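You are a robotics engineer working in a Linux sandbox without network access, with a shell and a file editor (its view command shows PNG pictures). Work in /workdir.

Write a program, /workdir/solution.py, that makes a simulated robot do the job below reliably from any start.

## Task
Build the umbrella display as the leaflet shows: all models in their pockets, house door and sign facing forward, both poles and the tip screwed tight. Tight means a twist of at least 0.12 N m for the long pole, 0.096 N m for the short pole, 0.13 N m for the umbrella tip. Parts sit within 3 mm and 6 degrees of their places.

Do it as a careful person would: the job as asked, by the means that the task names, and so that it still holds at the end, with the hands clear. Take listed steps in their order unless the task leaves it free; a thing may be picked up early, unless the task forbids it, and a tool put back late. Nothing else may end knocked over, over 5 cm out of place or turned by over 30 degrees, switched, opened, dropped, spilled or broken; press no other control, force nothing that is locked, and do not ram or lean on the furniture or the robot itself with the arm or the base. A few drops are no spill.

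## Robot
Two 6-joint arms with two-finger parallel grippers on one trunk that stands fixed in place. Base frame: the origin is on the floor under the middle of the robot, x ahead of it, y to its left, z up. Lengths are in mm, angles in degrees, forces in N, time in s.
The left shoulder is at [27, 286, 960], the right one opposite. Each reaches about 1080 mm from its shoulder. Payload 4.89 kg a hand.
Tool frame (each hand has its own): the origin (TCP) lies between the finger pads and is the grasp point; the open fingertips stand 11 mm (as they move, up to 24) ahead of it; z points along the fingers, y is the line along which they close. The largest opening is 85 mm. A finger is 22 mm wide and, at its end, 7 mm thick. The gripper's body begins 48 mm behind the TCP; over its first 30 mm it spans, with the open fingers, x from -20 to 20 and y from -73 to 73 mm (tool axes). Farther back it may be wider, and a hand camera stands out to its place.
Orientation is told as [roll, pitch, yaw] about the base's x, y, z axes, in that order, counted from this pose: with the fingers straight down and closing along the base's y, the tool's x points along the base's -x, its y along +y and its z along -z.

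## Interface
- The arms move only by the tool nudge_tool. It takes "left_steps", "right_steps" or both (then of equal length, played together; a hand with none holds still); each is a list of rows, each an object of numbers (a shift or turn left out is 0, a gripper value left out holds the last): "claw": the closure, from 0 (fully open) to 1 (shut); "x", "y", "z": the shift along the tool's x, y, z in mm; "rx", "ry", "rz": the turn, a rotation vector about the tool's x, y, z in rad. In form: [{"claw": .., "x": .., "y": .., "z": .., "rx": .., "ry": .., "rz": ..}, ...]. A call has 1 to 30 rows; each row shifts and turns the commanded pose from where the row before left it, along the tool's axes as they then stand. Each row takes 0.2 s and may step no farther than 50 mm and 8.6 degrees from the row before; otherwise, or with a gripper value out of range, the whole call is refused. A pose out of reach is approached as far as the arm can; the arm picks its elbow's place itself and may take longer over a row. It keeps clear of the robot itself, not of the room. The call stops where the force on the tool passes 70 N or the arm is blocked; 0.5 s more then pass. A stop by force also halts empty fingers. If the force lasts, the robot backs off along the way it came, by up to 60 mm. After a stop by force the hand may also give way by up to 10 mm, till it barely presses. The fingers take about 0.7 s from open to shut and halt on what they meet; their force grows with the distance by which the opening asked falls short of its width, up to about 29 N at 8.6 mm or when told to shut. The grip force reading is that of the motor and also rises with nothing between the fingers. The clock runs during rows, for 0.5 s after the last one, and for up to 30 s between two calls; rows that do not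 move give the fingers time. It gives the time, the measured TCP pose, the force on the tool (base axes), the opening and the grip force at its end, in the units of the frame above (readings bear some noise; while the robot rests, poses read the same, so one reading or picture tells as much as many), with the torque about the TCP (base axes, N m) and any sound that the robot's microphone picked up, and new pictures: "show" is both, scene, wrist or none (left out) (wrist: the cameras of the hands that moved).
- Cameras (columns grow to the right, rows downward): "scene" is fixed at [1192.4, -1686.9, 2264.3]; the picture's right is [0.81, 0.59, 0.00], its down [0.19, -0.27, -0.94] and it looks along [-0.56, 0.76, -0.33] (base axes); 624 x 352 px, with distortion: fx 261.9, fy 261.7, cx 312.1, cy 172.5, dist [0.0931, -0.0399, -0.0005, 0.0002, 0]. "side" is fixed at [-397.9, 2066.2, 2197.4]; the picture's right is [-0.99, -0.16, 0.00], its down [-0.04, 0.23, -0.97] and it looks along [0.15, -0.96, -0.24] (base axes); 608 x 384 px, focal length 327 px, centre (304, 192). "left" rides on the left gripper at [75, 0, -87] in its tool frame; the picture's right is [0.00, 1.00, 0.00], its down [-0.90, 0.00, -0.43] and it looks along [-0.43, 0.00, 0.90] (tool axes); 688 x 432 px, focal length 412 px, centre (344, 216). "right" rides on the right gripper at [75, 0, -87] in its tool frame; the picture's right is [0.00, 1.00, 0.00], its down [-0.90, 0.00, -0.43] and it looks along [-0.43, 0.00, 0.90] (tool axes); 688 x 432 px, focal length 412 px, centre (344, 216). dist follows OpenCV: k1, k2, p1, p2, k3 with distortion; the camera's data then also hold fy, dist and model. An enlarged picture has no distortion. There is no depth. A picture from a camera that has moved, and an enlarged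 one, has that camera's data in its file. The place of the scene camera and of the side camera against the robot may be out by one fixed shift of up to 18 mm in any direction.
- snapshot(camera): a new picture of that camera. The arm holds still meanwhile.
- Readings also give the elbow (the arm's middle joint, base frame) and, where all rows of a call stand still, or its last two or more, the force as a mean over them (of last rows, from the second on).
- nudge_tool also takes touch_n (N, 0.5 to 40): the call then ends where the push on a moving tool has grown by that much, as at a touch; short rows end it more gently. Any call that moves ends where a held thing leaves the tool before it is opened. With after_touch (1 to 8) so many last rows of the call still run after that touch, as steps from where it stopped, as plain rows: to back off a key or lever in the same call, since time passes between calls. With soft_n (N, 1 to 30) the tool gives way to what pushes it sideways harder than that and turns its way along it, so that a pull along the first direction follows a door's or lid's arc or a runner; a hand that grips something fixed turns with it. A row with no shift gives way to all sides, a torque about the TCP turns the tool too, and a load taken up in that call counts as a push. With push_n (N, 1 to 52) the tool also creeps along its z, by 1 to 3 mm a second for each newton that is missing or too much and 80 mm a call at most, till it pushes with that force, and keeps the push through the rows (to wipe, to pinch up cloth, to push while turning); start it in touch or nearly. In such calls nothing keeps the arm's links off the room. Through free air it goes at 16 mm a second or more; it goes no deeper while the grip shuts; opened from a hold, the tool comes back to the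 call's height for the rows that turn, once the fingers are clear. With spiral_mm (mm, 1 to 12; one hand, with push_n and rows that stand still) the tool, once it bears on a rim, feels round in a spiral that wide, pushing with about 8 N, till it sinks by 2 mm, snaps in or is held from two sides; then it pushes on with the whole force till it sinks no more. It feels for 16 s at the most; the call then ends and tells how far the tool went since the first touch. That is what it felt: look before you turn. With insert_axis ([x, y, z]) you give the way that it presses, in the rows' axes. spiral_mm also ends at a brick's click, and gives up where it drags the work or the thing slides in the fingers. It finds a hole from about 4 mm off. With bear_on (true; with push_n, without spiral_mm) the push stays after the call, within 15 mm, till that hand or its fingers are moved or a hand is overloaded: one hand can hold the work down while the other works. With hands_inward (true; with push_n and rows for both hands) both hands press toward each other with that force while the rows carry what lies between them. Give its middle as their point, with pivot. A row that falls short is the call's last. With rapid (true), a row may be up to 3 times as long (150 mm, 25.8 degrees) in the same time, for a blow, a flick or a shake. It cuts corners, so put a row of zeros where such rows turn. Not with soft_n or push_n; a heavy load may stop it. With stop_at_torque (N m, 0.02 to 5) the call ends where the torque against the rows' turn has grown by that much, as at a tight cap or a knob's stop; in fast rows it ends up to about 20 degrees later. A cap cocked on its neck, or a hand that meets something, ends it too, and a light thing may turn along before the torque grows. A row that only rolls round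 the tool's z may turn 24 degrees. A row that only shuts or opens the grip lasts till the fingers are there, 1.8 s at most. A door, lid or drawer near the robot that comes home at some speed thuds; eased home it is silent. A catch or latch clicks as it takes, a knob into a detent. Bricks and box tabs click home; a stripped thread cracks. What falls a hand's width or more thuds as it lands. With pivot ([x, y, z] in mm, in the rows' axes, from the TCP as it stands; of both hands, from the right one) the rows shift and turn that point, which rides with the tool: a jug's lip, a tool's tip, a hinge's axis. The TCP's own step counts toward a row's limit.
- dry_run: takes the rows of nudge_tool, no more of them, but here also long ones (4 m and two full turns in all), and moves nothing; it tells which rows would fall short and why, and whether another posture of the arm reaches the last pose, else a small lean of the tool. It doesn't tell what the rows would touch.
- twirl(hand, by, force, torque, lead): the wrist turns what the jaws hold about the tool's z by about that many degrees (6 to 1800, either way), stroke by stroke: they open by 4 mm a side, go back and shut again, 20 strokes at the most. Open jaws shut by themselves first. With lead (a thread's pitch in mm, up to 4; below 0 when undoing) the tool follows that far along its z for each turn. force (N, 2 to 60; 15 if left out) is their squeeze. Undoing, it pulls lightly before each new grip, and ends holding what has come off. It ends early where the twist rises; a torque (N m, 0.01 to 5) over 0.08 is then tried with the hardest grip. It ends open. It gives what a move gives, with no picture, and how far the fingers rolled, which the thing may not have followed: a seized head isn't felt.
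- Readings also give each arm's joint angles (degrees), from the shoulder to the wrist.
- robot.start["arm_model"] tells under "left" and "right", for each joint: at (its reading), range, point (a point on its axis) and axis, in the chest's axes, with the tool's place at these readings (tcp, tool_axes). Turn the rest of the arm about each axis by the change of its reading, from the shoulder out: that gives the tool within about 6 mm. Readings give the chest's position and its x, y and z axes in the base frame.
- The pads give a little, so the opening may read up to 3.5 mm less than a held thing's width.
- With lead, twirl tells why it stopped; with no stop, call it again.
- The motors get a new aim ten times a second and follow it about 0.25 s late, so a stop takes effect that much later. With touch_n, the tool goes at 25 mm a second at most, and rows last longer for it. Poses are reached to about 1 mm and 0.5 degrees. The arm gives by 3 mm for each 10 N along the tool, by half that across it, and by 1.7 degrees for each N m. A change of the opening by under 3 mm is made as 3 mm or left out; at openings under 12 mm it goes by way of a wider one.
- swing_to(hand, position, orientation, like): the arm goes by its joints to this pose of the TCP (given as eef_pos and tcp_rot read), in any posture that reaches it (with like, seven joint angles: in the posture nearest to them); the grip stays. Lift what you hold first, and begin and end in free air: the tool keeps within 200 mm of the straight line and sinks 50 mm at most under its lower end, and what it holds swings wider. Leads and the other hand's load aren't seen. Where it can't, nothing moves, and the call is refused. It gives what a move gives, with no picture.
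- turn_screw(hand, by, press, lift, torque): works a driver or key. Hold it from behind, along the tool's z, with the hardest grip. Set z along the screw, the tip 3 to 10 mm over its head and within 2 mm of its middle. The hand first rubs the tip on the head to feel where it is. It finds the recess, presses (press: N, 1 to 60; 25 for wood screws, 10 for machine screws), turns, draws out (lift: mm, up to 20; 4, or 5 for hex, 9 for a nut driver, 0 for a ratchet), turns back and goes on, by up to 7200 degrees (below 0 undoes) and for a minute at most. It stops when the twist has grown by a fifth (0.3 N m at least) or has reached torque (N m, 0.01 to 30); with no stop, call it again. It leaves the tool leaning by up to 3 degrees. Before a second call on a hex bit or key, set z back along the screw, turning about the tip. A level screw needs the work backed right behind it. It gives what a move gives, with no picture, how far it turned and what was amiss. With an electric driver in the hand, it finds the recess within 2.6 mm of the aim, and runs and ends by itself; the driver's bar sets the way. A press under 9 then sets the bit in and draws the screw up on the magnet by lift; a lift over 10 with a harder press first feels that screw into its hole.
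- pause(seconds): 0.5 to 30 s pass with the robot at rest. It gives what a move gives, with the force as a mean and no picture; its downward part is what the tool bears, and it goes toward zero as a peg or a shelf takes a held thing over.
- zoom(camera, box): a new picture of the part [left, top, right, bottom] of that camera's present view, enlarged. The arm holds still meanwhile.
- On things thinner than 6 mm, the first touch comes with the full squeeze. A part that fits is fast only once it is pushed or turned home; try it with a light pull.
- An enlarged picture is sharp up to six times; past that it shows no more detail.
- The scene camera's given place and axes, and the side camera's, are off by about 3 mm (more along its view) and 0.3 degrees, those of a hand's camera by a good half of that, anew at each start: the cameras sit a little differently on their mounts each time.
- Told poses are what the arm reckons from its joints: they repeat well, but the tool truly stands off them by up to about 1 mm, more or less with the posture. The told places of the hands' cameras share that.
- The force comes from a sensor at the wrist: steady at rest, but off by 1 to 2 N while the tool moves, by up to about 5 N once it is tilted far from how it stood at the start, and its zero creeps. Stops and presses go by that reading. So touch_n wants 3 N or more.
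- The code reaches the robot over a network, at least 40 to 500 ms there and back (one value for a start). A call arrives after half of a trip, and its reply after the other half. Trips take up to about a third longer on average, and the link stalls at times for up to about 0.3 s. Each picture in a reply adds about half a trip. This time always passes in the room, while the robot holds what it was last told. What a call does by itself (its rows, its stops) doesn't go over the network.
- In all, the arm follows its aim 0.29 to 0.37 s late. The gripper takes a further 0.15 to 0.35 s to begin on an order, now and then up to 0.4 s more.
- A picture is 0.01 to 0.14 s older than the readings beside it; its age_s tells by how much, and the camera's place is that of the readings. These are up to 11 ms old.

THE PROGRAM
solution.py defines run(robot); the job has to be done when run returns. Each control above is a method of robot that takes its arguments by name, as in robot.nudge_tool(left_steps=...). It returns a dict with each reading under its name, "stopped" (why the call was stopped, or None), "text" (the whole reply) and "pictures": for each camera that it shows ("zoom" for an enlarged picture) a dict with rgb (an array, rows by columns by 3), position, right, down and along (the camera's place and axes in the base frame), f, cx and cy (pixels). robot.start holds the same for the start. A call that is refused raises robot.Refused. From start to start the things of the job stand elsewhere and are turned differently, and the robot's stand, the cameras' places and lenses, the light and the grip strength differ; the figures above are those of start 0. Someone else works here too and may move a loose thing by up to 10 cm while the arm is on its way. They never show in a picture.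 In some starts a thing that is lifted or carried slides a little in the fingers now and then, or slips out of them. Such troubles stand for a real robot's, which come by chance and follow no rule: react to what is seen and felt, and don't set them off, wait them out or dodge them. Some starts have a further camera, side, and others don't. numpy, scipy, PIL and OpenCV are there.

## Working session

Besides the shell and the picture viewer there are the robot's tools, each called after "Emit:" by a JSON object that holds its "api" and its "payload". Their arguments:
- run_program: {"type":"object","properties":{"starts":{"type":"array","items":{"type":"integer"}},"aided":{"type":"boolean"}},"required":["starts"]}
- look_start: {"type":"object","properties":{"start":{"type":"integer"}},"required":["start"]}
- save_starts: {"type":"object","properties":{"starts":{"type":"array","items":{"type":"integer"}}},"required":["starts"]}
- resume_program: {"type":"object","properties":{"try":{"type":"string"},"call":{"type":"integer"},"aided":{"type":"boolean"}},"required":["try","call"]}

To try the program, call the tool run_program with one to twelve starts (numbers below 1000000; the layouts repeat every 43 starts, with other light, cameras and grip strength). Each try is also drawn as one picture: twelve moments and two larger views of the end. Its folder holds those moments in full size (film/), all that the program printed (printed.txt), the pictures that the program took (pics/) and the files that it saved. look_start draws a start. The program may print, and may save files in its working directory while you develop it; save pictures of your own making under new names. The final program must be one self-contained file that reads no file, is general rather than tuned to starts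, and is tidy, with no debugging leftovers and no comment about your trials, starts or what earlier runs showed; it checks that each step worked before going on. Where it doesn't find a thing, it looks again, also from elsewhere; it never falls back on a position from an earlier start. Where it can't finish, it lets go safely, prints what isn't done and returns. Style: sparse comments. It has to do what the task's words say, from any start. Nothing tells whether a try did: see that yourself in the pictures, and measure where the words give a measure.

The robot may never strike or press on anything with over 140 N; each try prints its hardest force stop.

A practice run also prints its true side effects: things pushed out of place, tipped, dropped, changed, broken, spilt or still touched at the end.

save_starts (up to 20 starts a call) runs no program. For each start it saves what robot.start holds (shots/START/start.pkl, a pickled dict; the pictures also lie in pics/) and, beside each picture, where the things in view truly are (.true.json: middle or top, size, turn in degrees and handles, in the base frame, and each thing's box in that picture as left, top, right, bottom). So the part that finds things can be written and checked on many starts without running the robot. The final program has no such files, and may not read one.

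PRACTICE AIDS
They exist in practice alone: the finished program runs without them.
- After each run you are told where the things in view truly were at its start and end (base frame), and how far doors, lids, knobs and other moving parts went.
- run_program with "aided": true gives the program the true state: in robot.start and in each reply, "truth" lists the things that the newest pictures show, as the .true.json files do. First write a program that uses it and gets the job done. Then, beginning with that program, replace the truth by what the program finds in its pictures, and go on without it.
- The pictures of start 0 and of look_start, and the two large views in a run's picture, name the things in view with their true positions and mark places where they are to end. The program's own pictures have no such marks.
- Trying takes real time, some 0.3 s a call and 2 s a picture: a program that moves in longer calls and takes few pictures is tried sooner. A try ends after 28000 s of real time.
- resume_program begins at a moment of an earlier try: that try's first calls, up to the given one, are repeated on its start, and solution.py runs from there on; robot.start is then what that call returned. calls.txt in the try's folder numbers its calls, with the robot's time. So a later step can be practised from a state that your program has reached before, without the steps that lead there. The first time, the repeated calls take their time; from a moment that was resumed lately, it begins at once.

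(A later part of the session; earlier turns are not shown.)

View /workdir/runs/002_start1/pics/000_scene.png

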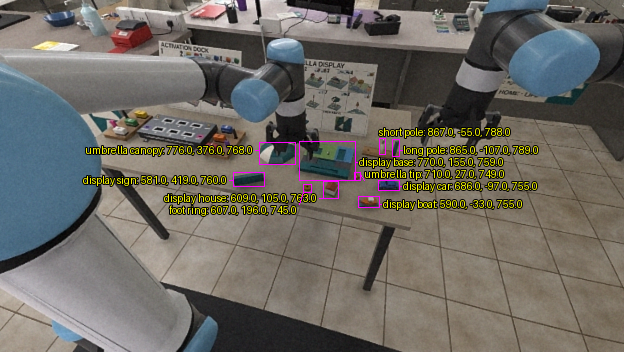

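```bash
cd /workdir; cat > tab.py <<'E'
import json,glob,pickle,numpy as np
rows={}
for s in range(32):
    th={}
    for f in glob.glob(f'shots/{s}/pics/*.true.json'):
        for t in json.load(open(f))['things']: th[t['name']]=t
    d=pickle.load(open(f'shots/{s}/start.pkl','rb'))
    print(s,'L',d['left_eef_pos'],d['left_tcp_rot'],'R',d['right_eef_pos'],d['right_tcp_rot'],'scene',d['pictures']['scene']['position'],d['pictures']['scene']['f'],d['pictures']['scene']['rgb'].shape,d['pictures']['left']['f'],d['pictures']['left']['rgb'].shape,d['chest position'], d['pictures']['left'].get('dist'))
    for n,t in th.items(): rows.setdefault(n,[]).append((s,t))
for n,l in rows.items():
    print(n)
    for s,t in l: print('  ',s,t['centre'],t['size'],t['yaw'],t['tilt'],t['foot_top_z'],{k:v for k,v in t.items() if k not in('name','centre','size','yaw','tilt','foot_top_z','box')})
E
python3 tab.py | sed 's/\.0\b//g'
```

```text
0 L [536.2, 165, 994] [0.1, -0.1, -0.1] R [680.5, -421.9, 1039.7] [0, 0, 0] scene [ 1192.4 -1686.9  2264.3] 261.9 (352, 624, 3) 412.4 (432, 688, 3) [0, -0.1, 960.1] None
1 L [519.9, 209.1, 989.2] [0, 0, 0] R [535.4, -165.9, 1090.2] [0.1, 0, 0] scene [   3.6   23.2 1493.9] 259.2 (352, 624, 3) 412.4 (432, 688, 3) [0.2, -0, 960] None
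2 L [582.5, 212, 1087.9] [0, 0, 0] R [641.9, -259.1, 1018] [0, 0, 0] scene [1316.9 2576.4 2165.2] 346 (352, 624, 3) 412.4 (432, 688, 3) [-0.2, -0.2, 960.1] None
3 L [541.1, 147.5, 1082.8] [0, 0, 0] R [653.8, -326.6, 1037.8] [0, 0.1, -0.1] scene [-1037.7  2294.7  2137. ] 356.2 (352, 624, 3) 412.4 (432, 688, 3) [0.1, -0.1, 960] None
4 L [676.6, 390.9, 996.4] [0, 0, -0.1] R [540.7, -147.6, 1049.9] [0, 0, 0] scene [   5.8   15.3 1494.7] 237.6 (352, 624, 3) 412.4 (432, 688, 3) [0, -0.1, 959.9] None
5 L [520.7, 206.9, 1053] [0, 0, 0] R [590, -163.9, 986.8] [0.1, 0, 0] scene [-201.7 2436.9 2320.1] 350.7 (352, 624, 3) 412.4 (432, 688, 3) [-0, 0, 960] None
6 L [654.6, 410.9, 993.5] [-0.1, -0.1, 0] R [590.6, -69.3, 1048.2] [0.1, -0.1, 0] scene [ -785.9 -2249.8  2214.3] 366.6 (352, 624, 3) 412.4 (432, 688, 3) [-0.1, 0.1, 960] None
7 L [621, 213.7, 1068.8] [0, 0, 0] R [560.5, -253.9, 998.2] [0, 0, 0] scene [ -85.3 2068.4 2236.3] 284.5 (352, 624, 3) 412.4 (432, 688, 3) [-0, 0, 959.9] None
8 L [534.4, 169.3, 1031.3] [0, -0.1, 0] R [579.9, -373.9, 1022.4] [-0.2, 0, 0] scene [  25.1 2072.8 2231.9] 280.7 (352, 624, 3) 412.4 (432, 688, 3) [-0, 0.1, 960] None
9 L [625.2, 282.7, 1052] [0, 0, 0] R [629, -204.6, 1058.2] [0, 0, 0] scene [-748.6 2414.2 2278.7] 356.3 (352, 624, 3) 412.4 (432, 688, 3) [-0, -0.1, 960.1] None
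10 L [549.8, 110.1, 1014.5] [0, 0, 0] R [613.9, -342.8, 998.9] [-0.1, 0.1, 0.1] scene [1506.1  755.2 2102.6] 228.8 (352, 624, 3) 412.4 (432, 688, 3) [-0.1, 0, 959.9] None
11 L [660.2, 247.3, 1039.5] [0, 0, 0] R [628.3, -286.2, 1084] [-0.1, -0.1, 0] scene [-632.  2027.3 2170.5] 290 (352, 624, 3) 412.4 (432, 688, 3) [-0.2, -0, 959.9] None
12 L [539.8, 303.3, 1039] [0, 0.1, 0] R [547, -120.8, 1068.3] [0.1, 0, 0] scene [ -735.4 -1962.6  1996. ] 268.1 (352, 624, 3) 412.4 (432, 688, 3) [-0, -0.2, 959.8] None
13 L [637, 372.8, 1068] [0, 0, 0] R [628.2, -171.5, 1026.9] [0, 0, 0] scene [-901.5 2421.6 2142.6] 355.4 (352, 624, 3) 412.4 (432, 688, 3) [0, -0.2, 959.9] None
14 L [544.8, 131.9, 1064.3] [0, 0, -0.1] R [630.1, -348.1, 1007.9] [0, 0, 0] scene [-499.8 2367.5 2295.4] 353.7 (352, 624, 3) 412.4 (432, 688, 3) [0.2, 0.1, 960.1] None
15 L [640.6, 88.9, 997.3] [0, 0, 0] R [644, -372.1, 1023.2] [-0.1, 0, 0] scene [-194.5 2382.5 2099.4] 345.7 (352, 624, 3) 412.4 (432, 688, 3) [-0, -0, 959.9] None
16 L [618.8, 426.3, 1059.5] [0, 0, 0] R [556.7, -65.1, 1063] [0.1, 0, -0.1] scene [ -560.8 -1925.2  1989.9] 272.9 (352, 624, 3) 412.4 (432, 688, 3) [-0, -0.1, 960.1] None
17 L [653.1, 371.9, 988.6] [0, 0, 0] R [587.1, -102.4, 983.2] [0, 0.1, -0.1] scene [ -362.1 -1908.7  2284.7] 284 (352, 624, 3) 412.4 (432, 688, 3) [0.1, 0, 959.8] None
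18 L [548.4, 116.2, 1078.3] [0, 0, 0] R [655.1, -415.9, 1003.8] [0, 0, 0.1] scene [ 1229.9 -1326.4  2018.2] 227.4 (352, 624, 3) 412.4 (432, 688, 3) [0.2, -0.1, 959.9] None
19 L [536.8, 160.4, 1051.3] [0, 0, 0] R [524.8, -197.1, 988.7] [-0.1, 0, -0.1] scene [1603.4 1880.2 2063.7] 278.6 (352, 624, 3) 412.4 (432, 688, 3) [0, -0.1, 960.2] None
20 L [502.5, 247.8, 1062] [0, 0.1, 0] R [590.9, -210.4, 1042.6] [0, 0, 0] scene [1554.3  761.7 2257.7] 228.4 (352, 624, 3) 412.4 (432, 688, 3) [-0, 0.1, 959.9] None
21 L [664.7, 166.2, 1002] [0, 0, -0.1] R [504.5, -328.9, 991.6] [0.1, 0, 0.1] scene [1956.9  451.6 2240.5] 238.4 (352, 624, 3) 412.4 (432, 688, 3) [0.1, -0.1, 959.9] None
22 L [570.7, 277.3, 1009.8] [0, 0, -0.1] R [655.4, -325.6, 1087.8] [0, 0, 0] scene [1699.5  407.4 2234.4] 227.7 (352, 624, 3) 412.4 (432, 688, 3) [0.1, 0.1, 960] None
23 L [579, 333.3, 1045.6] [0.1, 0, -0.1] R [589.7, -193.7, 990.3] [0.1, 0, -0.1] scene [1756.4  267.2 2113.4] 228 (352, 624, 3) 412.4 (432, 688, 3) [0.1, 0.1, 960.1] None
24 L [555.4, 223.7, 1023.4] [0.2, 0, -0.1] R [552.9, -289.3, 1013.4] [0, -0.1, 0] scene [ -702.  -2365.5  2206.2] 352.7 (352, 624, 3) 412.4 (432, 688, 3) [0, 0, 960.2] None
25 L [569, 251.2, 1045.8] [0, 0, 0] R [538.1, -157.2, 1024.6] [0, 0, 0] scene [1528.1 -780.5 2275.1] 228.7 (352, 624, 3) 412.4 (432, 688, 3) [0, 0, 959.9] None
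26 L [593.1, 122.3, 1031.5] [0, 0, 0.1] R [521.7, -435.5, 1036.7] [0, 0.1, 0.1] scene [  -11.4 -2578.3  2192.1] 346.5 (352, 624, 3) 412.4 (432, 688, 3) [-0.1, -0, 960] None
27 L [644.9, 206.2, 1045] [0, 0, 0] R [525.2, -195.6, 1000.5] [0, -0.1, 0.1] scene [ -578.3 -2954.1  2332.3] 452 (352, 624, 3) 412.4 (432, 688, 3) [-0, -0, 960] None
28 L [633.6, 431.8, 1015.8] [0, 0, 0] R [535.6, -164.7, 1044.6] [0, 0, 0] scene [1226.1 1357.4 2039.7] 228.5 (352, 624, 3) 412.4 (432, 688, 3) [0.1, 0.1, 960] None
29 L [579.7, 223.4, 1042.1] [0, 0, 0] R [621.9, -326.3, 1024.6] [0, 0, 0] scene [ 1143.9 -1216.2  2329. ] 230 (352, 624, 3) 412.4 (432, 688, 3) [0.1, 0.1, 959.8] None
30 L [515.9, 219.2, 1056.3] [0, 0, 0] R [598.4, -134.1, 1084.9] [0, 0, 0] scene [-816.8 2411.9 2126.4] 356 (352, 624, 3) 412.4 (432, 688, 3) [-0.1, 0.2, 959.9] None
31 L [688.1, 316.5, 1063.8] [0, 0, -0.1] R [682.5, -274.2, 1048] [0, 0, 0] scene [-371.3 2503.2 2324.6] 353.2 (352, 624, 3) 412.4 (432, 688, 3) [-0.2, 0.1, 959.9] None
display house
   0 [889, -81, 763] [44, 40, 47] -31 0 [740, 787] {}
   1 [609, 105, 763] [44, 40, 47] 81 0 [740, 787] {}
   2 [439, -112, 763] [44, 40, 47] -123 0 [740, 787] {}
   3 [798, -251, 763] [44, 40, 47] -93 0 [740, 787] {}
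   4 [853, -20, 763] [44, 40, 47] -100 0 [740, 787] {}
   5 [590, 33, 763] [44, 40, 47] -29 0 [740, 787] {}
   6 [614, 243, 763] [44, 40, 47] 170 0 [740, 787] {}
   7 [595, -4, 763] [44, 40, 47] 41 0 [740, 787] {}
   8 [717, -182, 763] [44, 40, 47] 131 0 [740, 787] {}
   9 [479, 57, 763] [44, 40, 47] 97 0 [740, 787] {}
   10 [721, -158, 763] [44, 40, 47] 76 0 [740, 787] {}
   11 [609, -113, 763] [44, 40, 47] -60 0 [740, 787] {}
   12 [711, -92, 763] [44, 40, 47] 127 0 [740, 787] {}
   13 [615, 150, 763] [44, 40, 47] -49 0 [740, 787] {}
   14 [570, -181, 763] [44, 40, 47] 100 0 [740, 787] {}
   15 [564, -248, 763] [44, 40, 47] 129 0 [740, 787] {}
   16 [600, 254, 763] [44, 40, 47] 31 0 [740, 787] {}
   17 [514, 243, 763] [44, 40, 47] -19 0 [740, 787] {}
   18 [584, -248, 763] [44, 40, 47] 171 0 [740, 787] {}
   19 [443, -167, 763] [44, 40, 47] -94 0 [740, 787] {}
   20 [657, -13, 763] [44, 40, 47] 109 0 [740, 787] {}
   21 [542, -74, 763] [44, 40, 47] -175 0 [740, 787] {}
   22 [583, 108, 763] [44, 40, 47] 76 0 [740, 787] {}
   23 [985, -103, 763] [44, 40, 47] -140 0 [740, 787] {}
   24 [867, -48, 763] [44, 40, 47] 12 0 [740, 787] {}
   25 [748, -83, 763] [44, 40, 47] 132 0 [740, 787] {}
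   26 [694, -158, 763] [44, 40, 47] -151 0 [740, 787] {}
   27 [680, -148, 763] [44, 40, 47] 93 0 [740, 787] {}
   28 [579, -58, 763] [44, 40, 47] 102 0 [740, 787] {}
   29 [589, 83, 763] [44, 40, 47] 51 0 [740, 787] {}
   30 [914, 169, 763] [44, 40, 47] -147 0 [740, 787] {}
   31 [562, 152, 763] [44, 40, 47] 28 0 [740, 787] {}
display boat
   0 [614, -132, 755] [28, 66, 31] -130 0 [740, 771] {}
   1 [590, -33, 755] [28, 66, 31] -162 0 [740, 771] {}
   2 [455, -220, 755] [28, 66, 31] -19 0 [740, 771] {}
   3 [508, -139, 755] [28, 66, 31] -145 0 [740, 771] {}
   4 [662, -37, 755] [28, 66, 31] -19 0 [740, 771] {}
   5 [690, -74, 755] [28, 66, 31] 129 0 [740, 771] {}
   6 [581, 119, 755] [28, 66, 31] 15 0 [740, 771] {}
   7 [605, -138, 755] [28, 66, 31] -146 0 [740, 771] {}
   8 [900, 71, 755] [28, 66, 31] 17 0 [740, 771] {}
   9 [499, -72, 755] [28, 66, 31] -124 0 [740, 771] {}
   10 [624, -161, 755] [28, 66, 31] 28 0 [740, 771] {}
   11 [596, 99, 755] [28, 66, 31] 23 0 [740, 771] {}
   12 [598, -171, 755] [28, 66, 31] -151 0 [740, 771] {}
   13 [627, -49, 755] [28, 66, 31] -131 0 [740, 771] {}
   14 [800, -111, 755] [28, 66, 31] 3 0 [740, 771] {}
   15 [737, -176, 755] [28, 66, 31] 72 0 [740, 771] {}
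   16 [636, -43, 755] [28, 66, 31] 42 0 [740, 771] {}
   17 [591, 79, 755] [28, 66, 31] 22 0 [740, 771] {}
   18 [623, -97, 755] [28, 66, 31] 156 0 [740, 771] {}
   19 [463, 118, 755] [28, 66, 31] 59 0 [740, 771] {}
   20 [733, -12, 755] [28, 66, 31] -123 0 [740, 771] {}
   21 [524, -159, 755] [28, 66, 31] -161 0 [740, 771] {}
   22 [773, -39, 755] [28, 66, 31] 105 0 [740, 771] {}
   23 [693, -104, 755] [28, 66, 31] -82 0 [740, 771] {}
   24 [603, -175, 755] [28, 66, 31] -168 0 [740, 771] {}
   25 [591, -159, 755] [28, 66, 31] -129 0 [740, 771] {}
   26 [596, -142, 755] [28, 66, 31] -117 0 [740, 771] {}
   27 [570, -128, 755] [28, 66, 31] -62 0 [740, 771] {}
   28 [875, 150, 755] [28, 66, 31] 25 0 [740, 771] {}
   29 [617, -136, 755] [28, 66, 31] 160 0 [740, 771] {}
   30 [715, -14, 755] [28, 66, 31] -96 0 [740, 771] {}
   31 [631, -62, 755] [28, 66, 31] 60 0 [740, 771] {}
display car
   0 [618, 133, 755] [72, 30, 31] 160 0 [740, 771] {}
   1 [686, -97, 755] [72, 30, 31] 104 0 [740, 771] {}
   2 [609, 102, 755] [72, 30, 31] -124 0 [740, 771] {}
   3 [467, -22, 755] [72, 30, 31] -18 0 [740, 771] {}
   4 [577, -69, 755] [72, 30, 31] 93 0 [740, 771] {}
   5 [613, -65, 755] [72, 30, 31] 72 0 [740, 771] {}
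   6 [674, 29, 755] [72, 30, 31] 130 0 [740, 771] {}
   7 [728, -72, 755] [72, 30, 31] 113 0 [740, 771] {}
   8 [691, -74, 755] [72, 30, 31] 171 0 [740, 771] {}
   9 [605, -8, 755] [72, 30, 31] 9 0 [740, 771] {}
   10 [577, 19, 755] [72, 30, 31] 44 0 [740, 771] {}
   11 [632, -29, 755] [72, 30, 31] -20 0 [740, 771] {}
   12 [592, 137, 755] [72, 30, 31] 41 0 [740, 771] {}
   13 [766, 39, 755] [72, 30, 31] 49 0 [740, 771] {}
   14 [482, 39, 755] [72, 30, 31] -69 0 [740, 771] {}
   15 [616, -136, 755] [72, 30, 31] 166 0 [740, 771] {}
   16 [604, 158, 755] [72, 30, 31] -17 0 [740, 771] {}
   17 [586, -32, 755] [72, 30, 31] 66 0 [740, 771] {}
   18 [709, -193, 755] [72, 30, 31] 94 0 [740, 771] {}
   19 [381, -60, 755] [72, 30, 31] -5 0 [740, 771] {}
   20 [619, 198, 755] [72, 30, 31] -143 0 [740, 771] {}
   21 [643, -184, 755] [72, 30, 31] -41 0 [740, 771] {}
   22 [678, -60, 755] [72, 30, 31] -92 0 [740, 771] {}
   23 [557, -11, 755] [72, 30, 31] 178 0 [740, 771] {}
   24 [601, 142, 755] [72, 30, 31] -143 0 [740, 771] {}
   25 [922, 128, 755] [72, 30, 31] 61 0 [740, 771] {}
   26 [673, -279, 755] [72, 30, 31] -162 0 [740, 771] {}
   27 [522, 28, 755] [72, 30, 31] -40 0 [740, 771] {}
   28 [713, -16, 755] [72, 30, 31] -42 0 [740, 771] {}
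   29 [715, -70, 755] [72, 30, 31] -43 0 [740, 771] {}
   30 [736, -71, 755] [72, 30, 31] -7 0 [740, 771] {}
   31 [545, -132, 755] [72, 30, 31] 55 0 [740, 771] {}
display sign
   0 [587, 315, 760] [110, 14, 40] -137 0 [740, 780] {}
   1 [581, 419, 760] [110, 14, 40] 118 0 [740, 780] {}
   2 [667, 169, 760] [110, 14, 40] 114 0 [740, 780] {}
   3 [466, 159, 760] [110, 14, 40] -93 0 [740, 780] {}
   4 [563, 248, 760] [110, 14, 40] -118 0 [740, 780] {}
   5 [678, 341, 760] [110, 14, 40] 27 0 [740, 780] {}
   6 [647, 509, 760] [110, 14, 40] 150 0 [740, 780] {}
   7 [586, 127, 760] [110, 14, 40] 105 0 [740, 780] {}
   8 [647, 321, 760] [110, 14, 40] -119 0 [740, 780] {}
   9 [460, 257, 760] [110, 14, 40] 70 0 [740, 780] {}
   10 [742, 195, 760] [110, 14, 40] 97 0 [740, 780] {}
   11 [607, 332, 760] [110, 14, 40] -71 0 [740, 780] {}
   12 [621, 314, 760] [110, 14, 40] 29 0 [740, 780] {}
   13 [644, 447, 760] [110, 14, 40] 73 0 [740, 780] {}
   14 [509, 204, 760] [110, 14, 40] 9 0 [740, 780] {}
   15 [575, 173, 760] [110, 14, 40] -96 0 [740, 780] {}
   16 [656, 369, 760] [110, 14, 40] 46 0 [740, 780] {}
   17 [564, 409, 760] [110, 14, 40] -92 0 [740, 780] {}
   18 [600, 130, 760] [110, 14, 40] 123 0 [740, 780] {}
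   19 [665, 320, 760] [110, 14, 40] -123 0 [740, 780] {}
   20 [609, 366, 760] [110, 14, 40] -158 0 [740, 780] {}
   21 [526, 206, 760] [110, 14, 40] 120 0 [740, 780] {}
   22 [604, 255, 760] [110, 14, 40] -68 0 [740, 780] {}
   23 [507, 123, 760] [110, 14, 40] -108 0 [740, 780] {}
   24 [626, 408, 760] [110, 14, 40] 19 0 [740, 780] {}
   25 [628, 278, 760] [110, 14, 40] -67 0 [740, 780] {}
   26 [580, 215, 760] [110, 14, 40] 72 0 [740, 780] {}
   27 [568, 369, 760] [110, 14, 40] 141 0 [740, 780] {}
   28 [552, 170, 760] [110, 14, 40] -133 0 [740, 780] {}
   29 [640, 192, 760] [110, 14, 40] 86 0 [740, 780] {}
   30 [625, 370, 760] [110, 14, 40] -113 0 [740, 780] {}
   31 [578, 376, 760] [110, 14, 40] 107 0 [740, 780] {}
foot ring
   0 [638, -65, 745] [30, 30, 10] -6 0 [740, 750] {}
   1 [607, 196, 745] [30, 30, 10] -34 0 [740, 750] {}
   2 [780, 277, 745] [30, 30, 10] 155 0 [740, 750] {}
   3 [615, 204, 745] [30, 30, 10] 172 0 [740, 750] {}
   4 [669, 424, 745] [30, 30, 10] 114 0 [740, 750] {}
   5 [627, 220, 745] [30, 30, 10] 132 0 [740, 750] {}
   6 [669, 374, 745] [30, 30, 10] 27 0 [740, 750] {}
   7 [930, 186, 745] [30, 30, 10] -43 0 [740, 750] {}
   8 [587, 10, 745] [30, 30, 10] 53 0 [740, 750] {}
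   10 [530, 88, 745] [30, 30, 10] -7 0 [740, 750] {}
   11 [574, 203, 745] [30, 30, 10] 71 0 [740, 750] {}
   12 [612, 384, 745] [30, 30, 10] -176 0 [740, 750] {}
   13 [606, 222, 745] [30, 30, 10] -179 0 [740, 750] {}
   14 [661, -114, 745] [30, 30, 10] -78 0 [740, 750] {}
   15 [550, 17, 745] [30, 30, 10] 89 0 [740, 750] {}
   17 [588, 282, 745] [30, 30, 10] 31 0 [740, 750] {}
   18 [602, 295, 745] [30, 30, 10] 53 0 [740, 750] {}
   19 [535, 270, 745] [30, 30, 10] -146 0 [740, 750] {}
   20 [591, -66, 745] [30, 30, 10] -155 0 [740, 750] {}
   22 [816, -102, 745] [30, 30, 10] 114 0 [740, 750] {}
   23 [837, 183, 745] [30, 30, 10] -11 0 [740, 750] {}
   24 [664, -115, 745] [30, 30, 10] 134 0 [740, 750] {}
   25 [581, 52, 745] [30, 30, 10] -33 0 [740, 750] {}
   26 [600, -214, 745] [30, 30, 10] 41 0 [740, 750] {}
   27 [572, 256, 745] [30, 30, 10] 47 0 [740, 750] {}
   28 [556, 426, 745] [30, 30, 10] 73 0 [740, 750] {}
   29 [589, 159, 745] [30, 30, 10] -110 0 [740, 750] {}
   30 [612, 218, 745] [30, 30, 10] -145 0 [740, 750] {}
   31 [588, 239, 745] [30, 30, 10] -100 0 [740, 750] {}
umbrella canopy
   0 [798, 382, 768] [164, 164, 57] -161 0 [740, 797] {}
   1 [776, 376, 768] [164, 164, 57] -97 0 [740, 797] {}
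   2 [890, 93, 768] [164, 164, 57] -123 0 [740, 797] {}
   3 [620, 336, 768] [164, 164, 57] 179 0 [740, 797] {}
   4 [794, 372, 768] [164, 164, 57] 95 0 [740, 797] {}
   5 [838, 337, 768] [164, 164, 57] -177 0 [740, 797] {}
   6 [845, 447, 768] [164, 164, 57] -84 0 [740, 797] {}
   7 [771, 348, 768] [164, 164, 57] -168 0 [740, 797] {}
   8 [844, 367, 768] [164, 164, 57] -89 0 [740, 797] {}
   9 [597, 386, 768] [164, 164, 57] -1 0 [740, 797] {}
   10 [601, 278, 768] [164, 164, 57] -118 0 [740, 797] {}
   11 [805, 395, 768] [164, 164, 57] 13 0 [740, 797] {}
   12 [829, 380, 768] [164, 164, 57] -114 0 [740, 797] {}
   13 [782, 446, 768] [164, 164, 57] -104 0 [740, 797] {}
   14 [735, 286, 768] [164, 164, 57] -11 0 [740, 797] {}
   15 [762, 235, 768] [164, 164, 57] -82 0 [740, 797] {}
   16 [827, 474, 768] [164, 164, 57] -14 0 [740, 797] {}
   17 [747, 450, 768] [164, 164, 57] 32 0 [740, 797] {}
   18 [781, 272, 768] [164, 164, 57] -82 0 [740, 797] {}
   19 [801, 193, 768] [164, 164, 57] 15 0 [740, 797] {}
   20 [827, 389, 768] [164, 164, 57] -90 0 [740, 797] {}
   21 [836, 277, 768] [164, 164, 57] 79 0 [740, 797] {}
   22 [759, 354, 768] [164, 164, 57] -21 0 [740, 797] {}
   23 [697, 356, 768] [164, 164, 57] -145 0 [740, 797] {}
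   24 [832, 384, 768] [164, 164, 57] 0 0 [740, 797] {}
   25 [838, 357, 768] [164, 164, 57] 139 0 [740, 797] {}
   26 [851, 268, 768] [164, 164, 57] -9 0 [740, 797] {}
   27 [796, 309, 768] [164, 164, 57] -75 0 [740, 797] {}
   28 [709, 448, 768] [164, 164, 57] 55 0 [740, 797] {}
   29 [745, 384, 768] [164, 164, 57] -16 0 [740, 797] {}
   30 [815, 390, 768] [164, 164, 57] 27 0 [740, 797] {}
   31 [774, 402, 768] [164, 164, 57] -143 0 [740, 797] {}
long pole
   0 [763, -153, 789] [16, 16, 79] -106 0 [750, 829] {}
   1 [865, -107, 789] [16, 16, 79] -92 0 [750, 829] {}
   2 [595, -306, 789] [16, 16, 79] -119 0 [750, 829] {}
   3 [627, -199, 789] [16, 16, 79] -102 0 [750, 829] {}
   4 [790, -112, 789] [16, 16, 79] -90 0 [750, 829] {}
   5 [894, -158, 789] [16, 16, 79] -61 0 [750, 829] {}
   6 [821, -58, 789] [16, 16, 79] -111 0 [750, 829] {}
   7 [905, -174, 789] [16, 16, 79] -60 0 [750, 829] {}
   8 [841, -169, 789] [16, 16, 79] -86 0 [750, 829] {}
   9 [773, -109, 789] [16, 16, 79] -87 0 [750, 829] {}
   10 [822, -265, 789] [16, 16, 79] -98 0 [750, 829] {}
   11 [738, -97, 789] [16, 16, 79] -106 0 [750, 829] {}
   12 [874, -180, 789] [16, 16, 79] -79 0 [750, 829] {}
   13 [848, -82, 789] [16, 16, 79] -87 0 [750, 829] {}
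   14 [738, -208, 789] [16, 16, 79] -92 0 [750, 829] {}
   15 [885, -278, 789] [16, 16, 79] -69 0 [750, 829] {}
   16 [817, -51, 789] [16, 16, 79] -125 0 [750, 829] {}
   17 [769, -45, 789] [16, 16, 79] -105 0 [750, 829] {}
   18 [819, -261, 789] [16, 16, 79] -92 0 [750, 829] {}
   19 [478, -240, 789] [16, 16, 79] -132 0 [750, 829] {}
   20 [834, -89, 789] [16, 16, 79] -115 0 [750, 829] {}
   21 [793, -268, 789] [16, 16, 79] -93 0 [750, 829] {}
   23 [790, -162, 789] [16, 16, 79] -90 0 [750, 829] {}
   24 [751, -158, 789] [16, 16, 79] -77 0 [750, 829] {}
   25 [863, -163, 789] [16, 16, 79] -87 0 [750, 829] {}
   26 [773, -271, 789] [16, 16, 79] -87 0 [750, 829] {}
   27 [764, -223, 789] [16, 16, 79] -90 0 [750, 829] {}
   28 [790, -62, 789] [16, 16, 79] -90 0 [750, 829] {}
   29 [829, -168, 789] [16, 16, 79] -90 0 [750, 829] {}
   30 [832, -133, 789] [16, 16, 79] -91 0 [750, 829] {}
   31 [776, -124, 789] [16, 16, 79] -115 0 [750, 829] {}
short pole
   0 [777, -103, 788] [16, 16, 77] -106 0 [750, 827] {}
   1 [867, -55, 788] [16, 16, 77] -92 0 [750, 827] {}
   2 [621, -260, 788] [16, 16, 77] -119 0 [750, 827] {}
   3 [638, -148, 788] [16, 16, 77] -102 0 [750, 827] {}
   4 [790, -60, 788] [16, 16, 77] -90 0 [750, 827] {}
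   5 [868, -113, 788] [16, 16, 77] -61 0 [750, 827] {}
   6 [840, -10, 788] [16, 16, 77] -111 0 [750, 827] {}
   7 [879, -129, 788] [16, 16, 77] -60 0 [750, 827] {}
   9 [771, -57, 788] [16, 16, 77] -87 0 [750, 827] {}
   10 [829, -214, 788] [16, 16, 77] -98 0 [750, 827] {}
   11 [752, -47, 788] [16, 16, 77] -106 0 [750, 827] {}
   12 [864, -129, 788] [16, 16, 77] -79 0 [750, 827] {}
   13 [846, -30, 788] [16, 16, 77] -87 0 [750, 827] {}
   14 [740, -156, 788] [16, 16, 77] -92 0 [750, 827] {}
   15 [866, -229, 788] [16, 16, 77] -69 0 [750, 827] {}
   16 [847, -8, 788] [16, 16, 77] -125 0 [750, 827] {}
   17 [782, 5, 788] [16, 16, 77] -105 0 [750, 827] {}
   18 [821, -209, 788] [16, 16, 77] -92 0 [750, 827] {}
   19 [513, -202, 788] [16, 16, 77] -132 0 [750, 827] {}
   20 [856, -42, 788] [16, 16, 77] -115 0 [750, 827] {}
   21 [795, -216, 788] [16, 16, 77] -93 0 [750, 827] {}
   23 [790, -110, 788] [16, 16, 77] -90 0 [750, 827] {}
   24 [739, -107, 788] [16, 16, 77] -77 0 [750, 827] {}
   25 [860, -111, 788] [16, 16, 77] -87 0 [750, 827] {}
   26 [770, -219, 788] [16, 16, 77] -87 0 [750, 827] {}
   27 [764, -171, 788] [16, 16, 77] -90 0 [750, 827] {}
   28 [790, -10, 788] [16, 16, 77] -90 0 [750, 827] {}
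   29 [829, -116, 788] [16, 16, 77] -90 0 [750, 827] {}
   30 [833, -81, 788] [16, 16, 77] -91 0 [750, 827] {}
   31 [798, -77, 788] [16, 16, 77] -115 0 [750, 827] {}
umbrella tip
   0 [787, -215, 755] [18, 18, 30] 27 0 [740, 770] {}
   1 [710, 27, 749] [18, 18, 30] 19 90 [740, 758] {}
   2 [545, -211, 749] [18, 18, 30] 147 90 [740, 758] {}
   3 [441, -141, 749] [18, 18, 30] 14 90 [740, 758] {}
   4 [889, -73, 755] [18, 18, 30] 17 0 [740, 770] {}
   5 [588, 114, 749] [18, 18, 30] -152 90 [740, 758] {}
   7 [791, -135, 749] [18, 18, 30] 167 90 [740, 758] {}
   9 [823, 53, 749] [18, 18, 30] 178 90 [740, 758] {}
   10 [508, -138, 749] [18, 18, 30] 92 90 [740, 758] {}
   11 [673, -99, 749] [18, 18, 30] 72 90 [740, 758] {}
   12 [689, 235, 749] [18, 18, 30] -119 90 [740, 758] {}
   13 [643, 18, 749] [18, 18, 30] -123 90 [740, 758] {}
   14 [655, -207, 755] [18, 18, 30] -43 0 [740, 770] {}
   15 [736, -258, 749] [18, 18, 30] -71 90 [740, 758] {}
   16 [929, 323, 749] [18, 18, 30] 101 90 [740, 758] {}
   17 [645, -112, 749] [18, 18, 30] -136 90 [740, 758] {}
   18 [715, -318, 755] [18, 18, 30] -170 0 [740, 770] {}
   20 [806, -51, 749] [18, 18, 30] -15 90 [740, 758] {}
   21 [816, 19, 749] [18, 18, 30] -138 90 [740, 758] {}
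   22 [641, 33, 749] [18, 18, 30] -161 90 [740, 758] {}
   23 [585, 117, 749] [18, 18, 30] -180 90 [740, 758] {}
   24 [698, -95, 749] [18, 18, 30] -8 90 [739, 759] {}
   25 [639, 170, 749] [18, 18, 30] -7 90 [740, 758] {}
   26 [725, -228, 749] [18, 18, 30] -133 88 [736, 761] {}
   27 [799, -133, 751] [18, 18, 30] 33 79 [737, 765] {}
   28 [521, 34, 749] [18, 18, 30] -95 90 [740, 758] {}
   29 [602, -44, 749] [18, 18, 30] -176 90 [740, 758] {}
   30 [562, 35, 749] [18, 18, 30] -71 90 [740, 758] {}
display base
   0 [770, 105, 759] [200, 170, 39] -90 0 [740, 779] {}
   1 [770, 155, 759] [200, 170, 39] -90 0 [740, 779] {}
   2 [689, -46, 759] [200, 170, 39] -135 0 [740, 779] {}
   3 [620, 55, 759] [200, 170, 39] -90 0 [740, 779] {}
   4 [720, 155, 759] [200, 170, 39] -90 0 [740, 779] {}
   5 [770, 105, 759] [200, 170, 39] -90 0 [740, 779] {}
   6 [770, 205, 759] [200, 170, 39] -90 0 [740, 779] {}
   7 [770, 105, 759] [200, 170, 39] -90 0 [740, 779] {}
   8 [770, 105, 759] [200, 170, 39] -90 0 [740, 779] {}
   9 [670, 155, 759] [200, 170, 39] -90 0 [740, 779] {}
   10 [720, 5, 759] [200, 170, 39] -90 0 [740, 779] {}
   11 [770, 155, 759] [200, 170, 39] -90 0 [740, 779] {}
   12 [770, 105, 759] [200, 170, 39] -90 0 [740, 779] {}
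   13 [770, 205, 759] [200, 170, 39] -90 0 [740, 779] {}
   14 [670, 55, 759] [200, 170, 39] -90 0 [740, 779] {}
   15 [720, 5, 759] [200, 170, 39] -90 0 [740, 779] {}
   16 [770, 205, 759] [200, 170, 39] -90 0 [740, 779] {}
   17 [720, 205, 759] [200, 170, 39] -90 0 [740, 779] {}
   18 [770, 5, 759] [200, 170, 39] -90 0 [740, 779] {}
   19 [619, 25, 759] [200, 170, 39] -135 0 [740, 779] {}
   20 [770, 155, 759] [200, 170, 39] -90 0 [740, 779] {}
   21 [670, 5, 759] [200, 170, 39] -90 0 [740, 779] {}
   22 [770, 105, 759] [200, 170, 39] -90 0 [740, 779] {}
   23 [720, 105, 759] [200, 170, 39] -90 0 [740, 779] {}
   24 [770, 105, 759] [200, 170, 39] -90 0 [740, 779] {}
   25 [770, 105, 759] [200, 170, 39] -90 0 [740, 779] {}
   26 [720, 5, 759] [200, 170, 39] -90 0 [740, 779] {}
   27 [720, 55, 759] [200, 170, 39] -90 0 [740, 779] {}
   28 [720, 205, 759] [200, 170, 39] -90 0 [740, 779] {}
   29 [770, 105, 759] [200, 170, 39] -90 0 [740, 779] {}
   30 [770, 155, 759] [200, 170, 39] -90 0 [740, 779] {}
   31 [720, 155, 759] [200, 170, 39] -90 0 [740, 779] {}
pole board
   0 [777, -103, 753] [150, 50, 26] -106 0 [740, 766] {}
   2 [621, -260, 753] [150, 50, 26] -119 0 [740, 766] {}
   3 [638, -148, 753] [150, 50, 26] -102 0 [740, 766] {}
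   5 [868, -113, 753] [150, 50, 26] -61 0 [740, 766] {}
   6 [840, -10, 753] [150, 50, 26] -111 0 [740, 766] {}
   7 [879, -129, 753] [150, 50, 26] -60 0 [740, 766] {}
   9 [771, -57, 753] [150, 50, 26] -87 0 [740, 766] {}
   10 [829, -214, 753] [150, 50, 26] -98 0 [740, 766] {}
   11 [752, -47, 753] [150, 50, 26] -106 0 [740, 766] {}
   13 [846, -30, 753] [150, 50, 26] -87 0 [740, 766] {}
   14 [740, -156, 753] [150, 50, 26] -92 0 [740, 766] {}
   15 [866, -229, 753] [150, 50, 26] -69 0 [740, 766] {}
   16 [847, -8, 753] [150, 50, 26] -125 0 [740, 766] {}
   17 [782, 5, 753] [150, 50, 26] -105 0 [740, 766] {}
   18 [821, -209, 753] [150, 50, 26] -92 0 [740, 766] {}
   19 [513, -202, 753] [150, 50, 26] -132 0 [740, 766] {}
   20 [856, -42, 753] [150, 50, 26] -115 0 [740, 766] {}
   21 [795, -216, 753] [150, 50, 26] -93 0 [740, 766] {}
   23 [790, -110, 753] [150, 50, 26] -90 0 [740, 766] {}
   24 [739, -107, 753] [150, 50, 26] -77 0 [740, 766] {}
   25 [860, -111, 753] [150, 50, 26] -87 0 [740, 766] {}
   26 [770, -219, 753] [150, 50, 26] -87 0 [740, 766] {}
   27 [764, -171, 753] [150, 50, 26] -90 0 [740, 766] {}
   29 [829, -116, 753] [150, 50, 26] -90 0 [740, 766] {}
   30 [833, -81, 753] [150, 50, 26] -91 0 [740, 766] {}
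   31 [798, -77, 753] [150, 50, 26] -115 0 [740, 766] {}
leaflet
   2 [845, -300, 873] [420, 193, 265] -139 0 [740, 1005] {}
   3 [878, 71, 873] [420, 193, 265] -86 0 [740, 1005] {}
   15 [979, 96, 873] [420, 193, 265] -93 0 [740, 1005] {}
   19 [835, -174, 873] [420, 193, 265] -145 0 [740, 1005] {}
   31 [1036, 221, 873] [420, 193, 265] -96 0 [740, 1005] {}
memory stick
   3 [575, 475, 773] [19, 9, 50] -90 0 [748, 798] {}
   4 [675, 575, 773] [19, 9, 50] -90 0 [748, 798] {}
   6 [725, 625, 773] [19, 9, 50] -90 0 [748, 798] {}
   7 [725, 525, 773] [19, 9, 50] -90 0 [748, 798] {}
   9 [625, 575, 773] [19, 9, 50] -90 0 [748, 798] {}
   10 [675, 425, 773] [19, 9, 50] -90 0 [748, 798] {}
   12 [725, 525, 773] [19, 9, 50] -90 0 [748, 798] {}
   13 [725, 625, 773] [19, 9, 50] -90 0 [748, 798] {}
   16 [725, 625, 773] [19, 9, 50] -90 0 [748, 798] {}
   17 [675, 625, 773] [19, 9, 50] -90 0 [748, 798] {}
   21 [625, 425, 773] [19, 9, 50] -90 0 [748, 798] {}
   22 [725, 525, 773] [19, 9, 50] -90 0 [748, 798] {}
   23 [675, 525, 773] [19, 9, 50] -90 0 [748, 798] {}
   24 [725, 525, 773] [19, 9, 50] -90 0 [748, 798] {}
   25 [725, 525, 773] [19, 9, 50] -90 0 [748, 798] {}
   26 [675, 425, 773] [19, 9, 50] -90 0 [748, 798] {}
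   27 [675, 475, 773] [19, 9, 50] -90 0 [748, 798] {}
   28 [675, 625, 773] [19, 9, 50] -90 0 [748, 798] {}
   29 [725, 525, 773] [19, 9, 50] -90 0 [748, 798] {}
   31 [675, 575, 773] [19, 9, 50] -90 0 [748, 798] {}
antenna
   4 [745, 575, 778] [13, 13, 62] -90 0 [747, 809] {}
   6 [795, 625, 778] [13, 13, 62] -90 0 [747, 809] {}
   9 [695, 575, 778] [13, 13, 62] -90 0 [747, 809] {}
   10 [745, 425, 778] [13, 13, 62] -90 0 [747, 809] {}
   11 [795, 575, 778] [13, 13, 62] -90 0 [747, 809] {}
   13 [795, 625, 778] [13, 13, 62] -90 0 [747, 809] {}
   16 [795, 625, 778] [13, 13, 62] -90 0 [747, 809] {}
   17 [745, 625, 778] [13, 13, 62] -90 0 [747, 809] {}
   21 [695, 425, 778] [13, 13, 62] -90 0 [747, 809] {}
   22 [795, 525, 778] [13, 13, 62] -90 0 [747, 809] {}
   23 [745, 525, 778] [13, 13, 62] -90 0 [747, 809] {}
   25 [795, 525, 778] [13, 13, 62] -90 0 [747, 809] {}
   26 [745, 425, 778] [13, 13, 62] -90 0 [747, 809] {}
   27 [745, 475, 778] [13, 13, 62] -90 0 [747, 809] {}
   28 [745, 625, 778] [13, 13, 62] -90 0 [747, 809] {}
   31 [745, 575, 778] [13, 13, 62] -90 0 [747, 809] {}
plug-in holder
   4 [710, 608, 750] [106, 180, 20] -90 0 [740, 760] {}
   6 [760, 658, 750] [106, 180, 20] -90 0 [740, 760] {}
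   9 [660, 608, 750] [106, 180, 20] -90 0 [740, 760] {}
   12 [760, 558, 750] [106, 180, 20] -90 0 [740, 760] {}
   13 [760, 658, 750] [106, 180, 20] -90 0 [740, 760] {}
   15 [710, 458, 750] [106, 180, 20] -90 0 [740, 760] {}
   16 [760, 658, 750] [106, 180, 20] -90 0 [740, 760] {}
   17 [710, 658, 750] [106, 180, 20] -90 0 [740, 760] {}
   21 [660, 458, 750] [106, 180, 20] -90 0 [740, 760] {}
   22 [760, 558, 750] [106, 180, 20] -90 0 [740, 760] {}
   23 [710, 558, 750] [106, 180, 20] -90 0 [740, 760] {}
   27 [710, 508, 750] [106, 180, 20] -90 0 [740, 760] {}
   28 [710, 658, 750] [106, 180, 20] -90 0 [740, 760] {}
   31 [710, 608, 750] [106, 180, 20] -90 0 [740, 760] {}
driving monitor
   4 [775, 630, 768] [46, 24, 40] -90 0 [748, 788] {}
   6 [825, 680, 768] [46, 24, 40] -90 0 [748, 788] {}
   9 [660, 630, 768] [46, 24, 40] -90 0 [748, 788] {}
   12 [760, 580, 768] [46, 24, 40] -90 0 [748, 788] {}
   13 [760, 680, 768] [46, 24, 40] -90 0 [748, 788] {}
   16 [825, 680, 768] [46, 24, 40] -90 0 [748, 788] {}
   17 [710, 680, 768] [46, 24, 40] -90 0 [748, 788] {}
   21 [595, 480, 768] [46, 24, 40] -90 0 [748, 788] {}
   22 [760, 580, 768] [46, 24, 40] -90 0 [748, 788] {}
   23 [710, 580, 768] [46, 24, 40] -90 0 [748, 788] {}
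   25 [695, 580, 768] [46, 24, 40] -90 0 [748, 788] {}
   26 [645, 480, 768] [46, 24, 40] -90 0 [748, 788] {}
   27 [710, 530, 768] [46, 24, 40] -90 0 [748, 788] {}
   28 [775, 680, 768] [46, 24, 40] -90 0 [748, 788] {}
   31 [645, 630, 768] [46, 24, 40] -90 0 [748, 788] {}
```

```bash
cd /workdir; cat > mont.py <<'E'
import sys,cv2,numpy as np
def mont(files,out,cols=3,scale=1.0,labels=None):
    ims=[cv2.imread(f) if isinstance(f,str) else f for f in files]
    h=max(i.shape[0] for i in ims); w=max(i.shape[1] for i in ims)
    rows=(len(ims)+cols-1)//cols
    M=np.zeros((rows*h,cols*w,3),np.uint8)
    for k,i in enumerate(ims):
        i=i.copy()
        lab=labels[k] if labels else (files[k] if isinstance(files[k],str) else str(k))
        cv2.putText(i,lab[-34:],(3,14),0,0.5,(0,255,255),1)
        M[k//cols*h:k//cols*h+i.shape[0],k%cols*w:k%cols*w+i.shape[1]]=i
    if scale!=1: M=cv2.resize(M,None,fx=scale,fy=scale,interpolation=cv2.INTER_AREA if scale<1 else cv2.INTER_CUBIC)
    cv2.imwrite(out,M)
if __name__=='__main__':
    mont(sys.argv[4:],sys.argv[1],int(sys.argv[2]),float(sys.argv[3]))
E
python3 mont.py /tmp/m.png 3 0.9 shots/{1,2,3,4,5,6,7,8,9,10,11,12}/pics/000_left.png
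```

```text
(no output)
```

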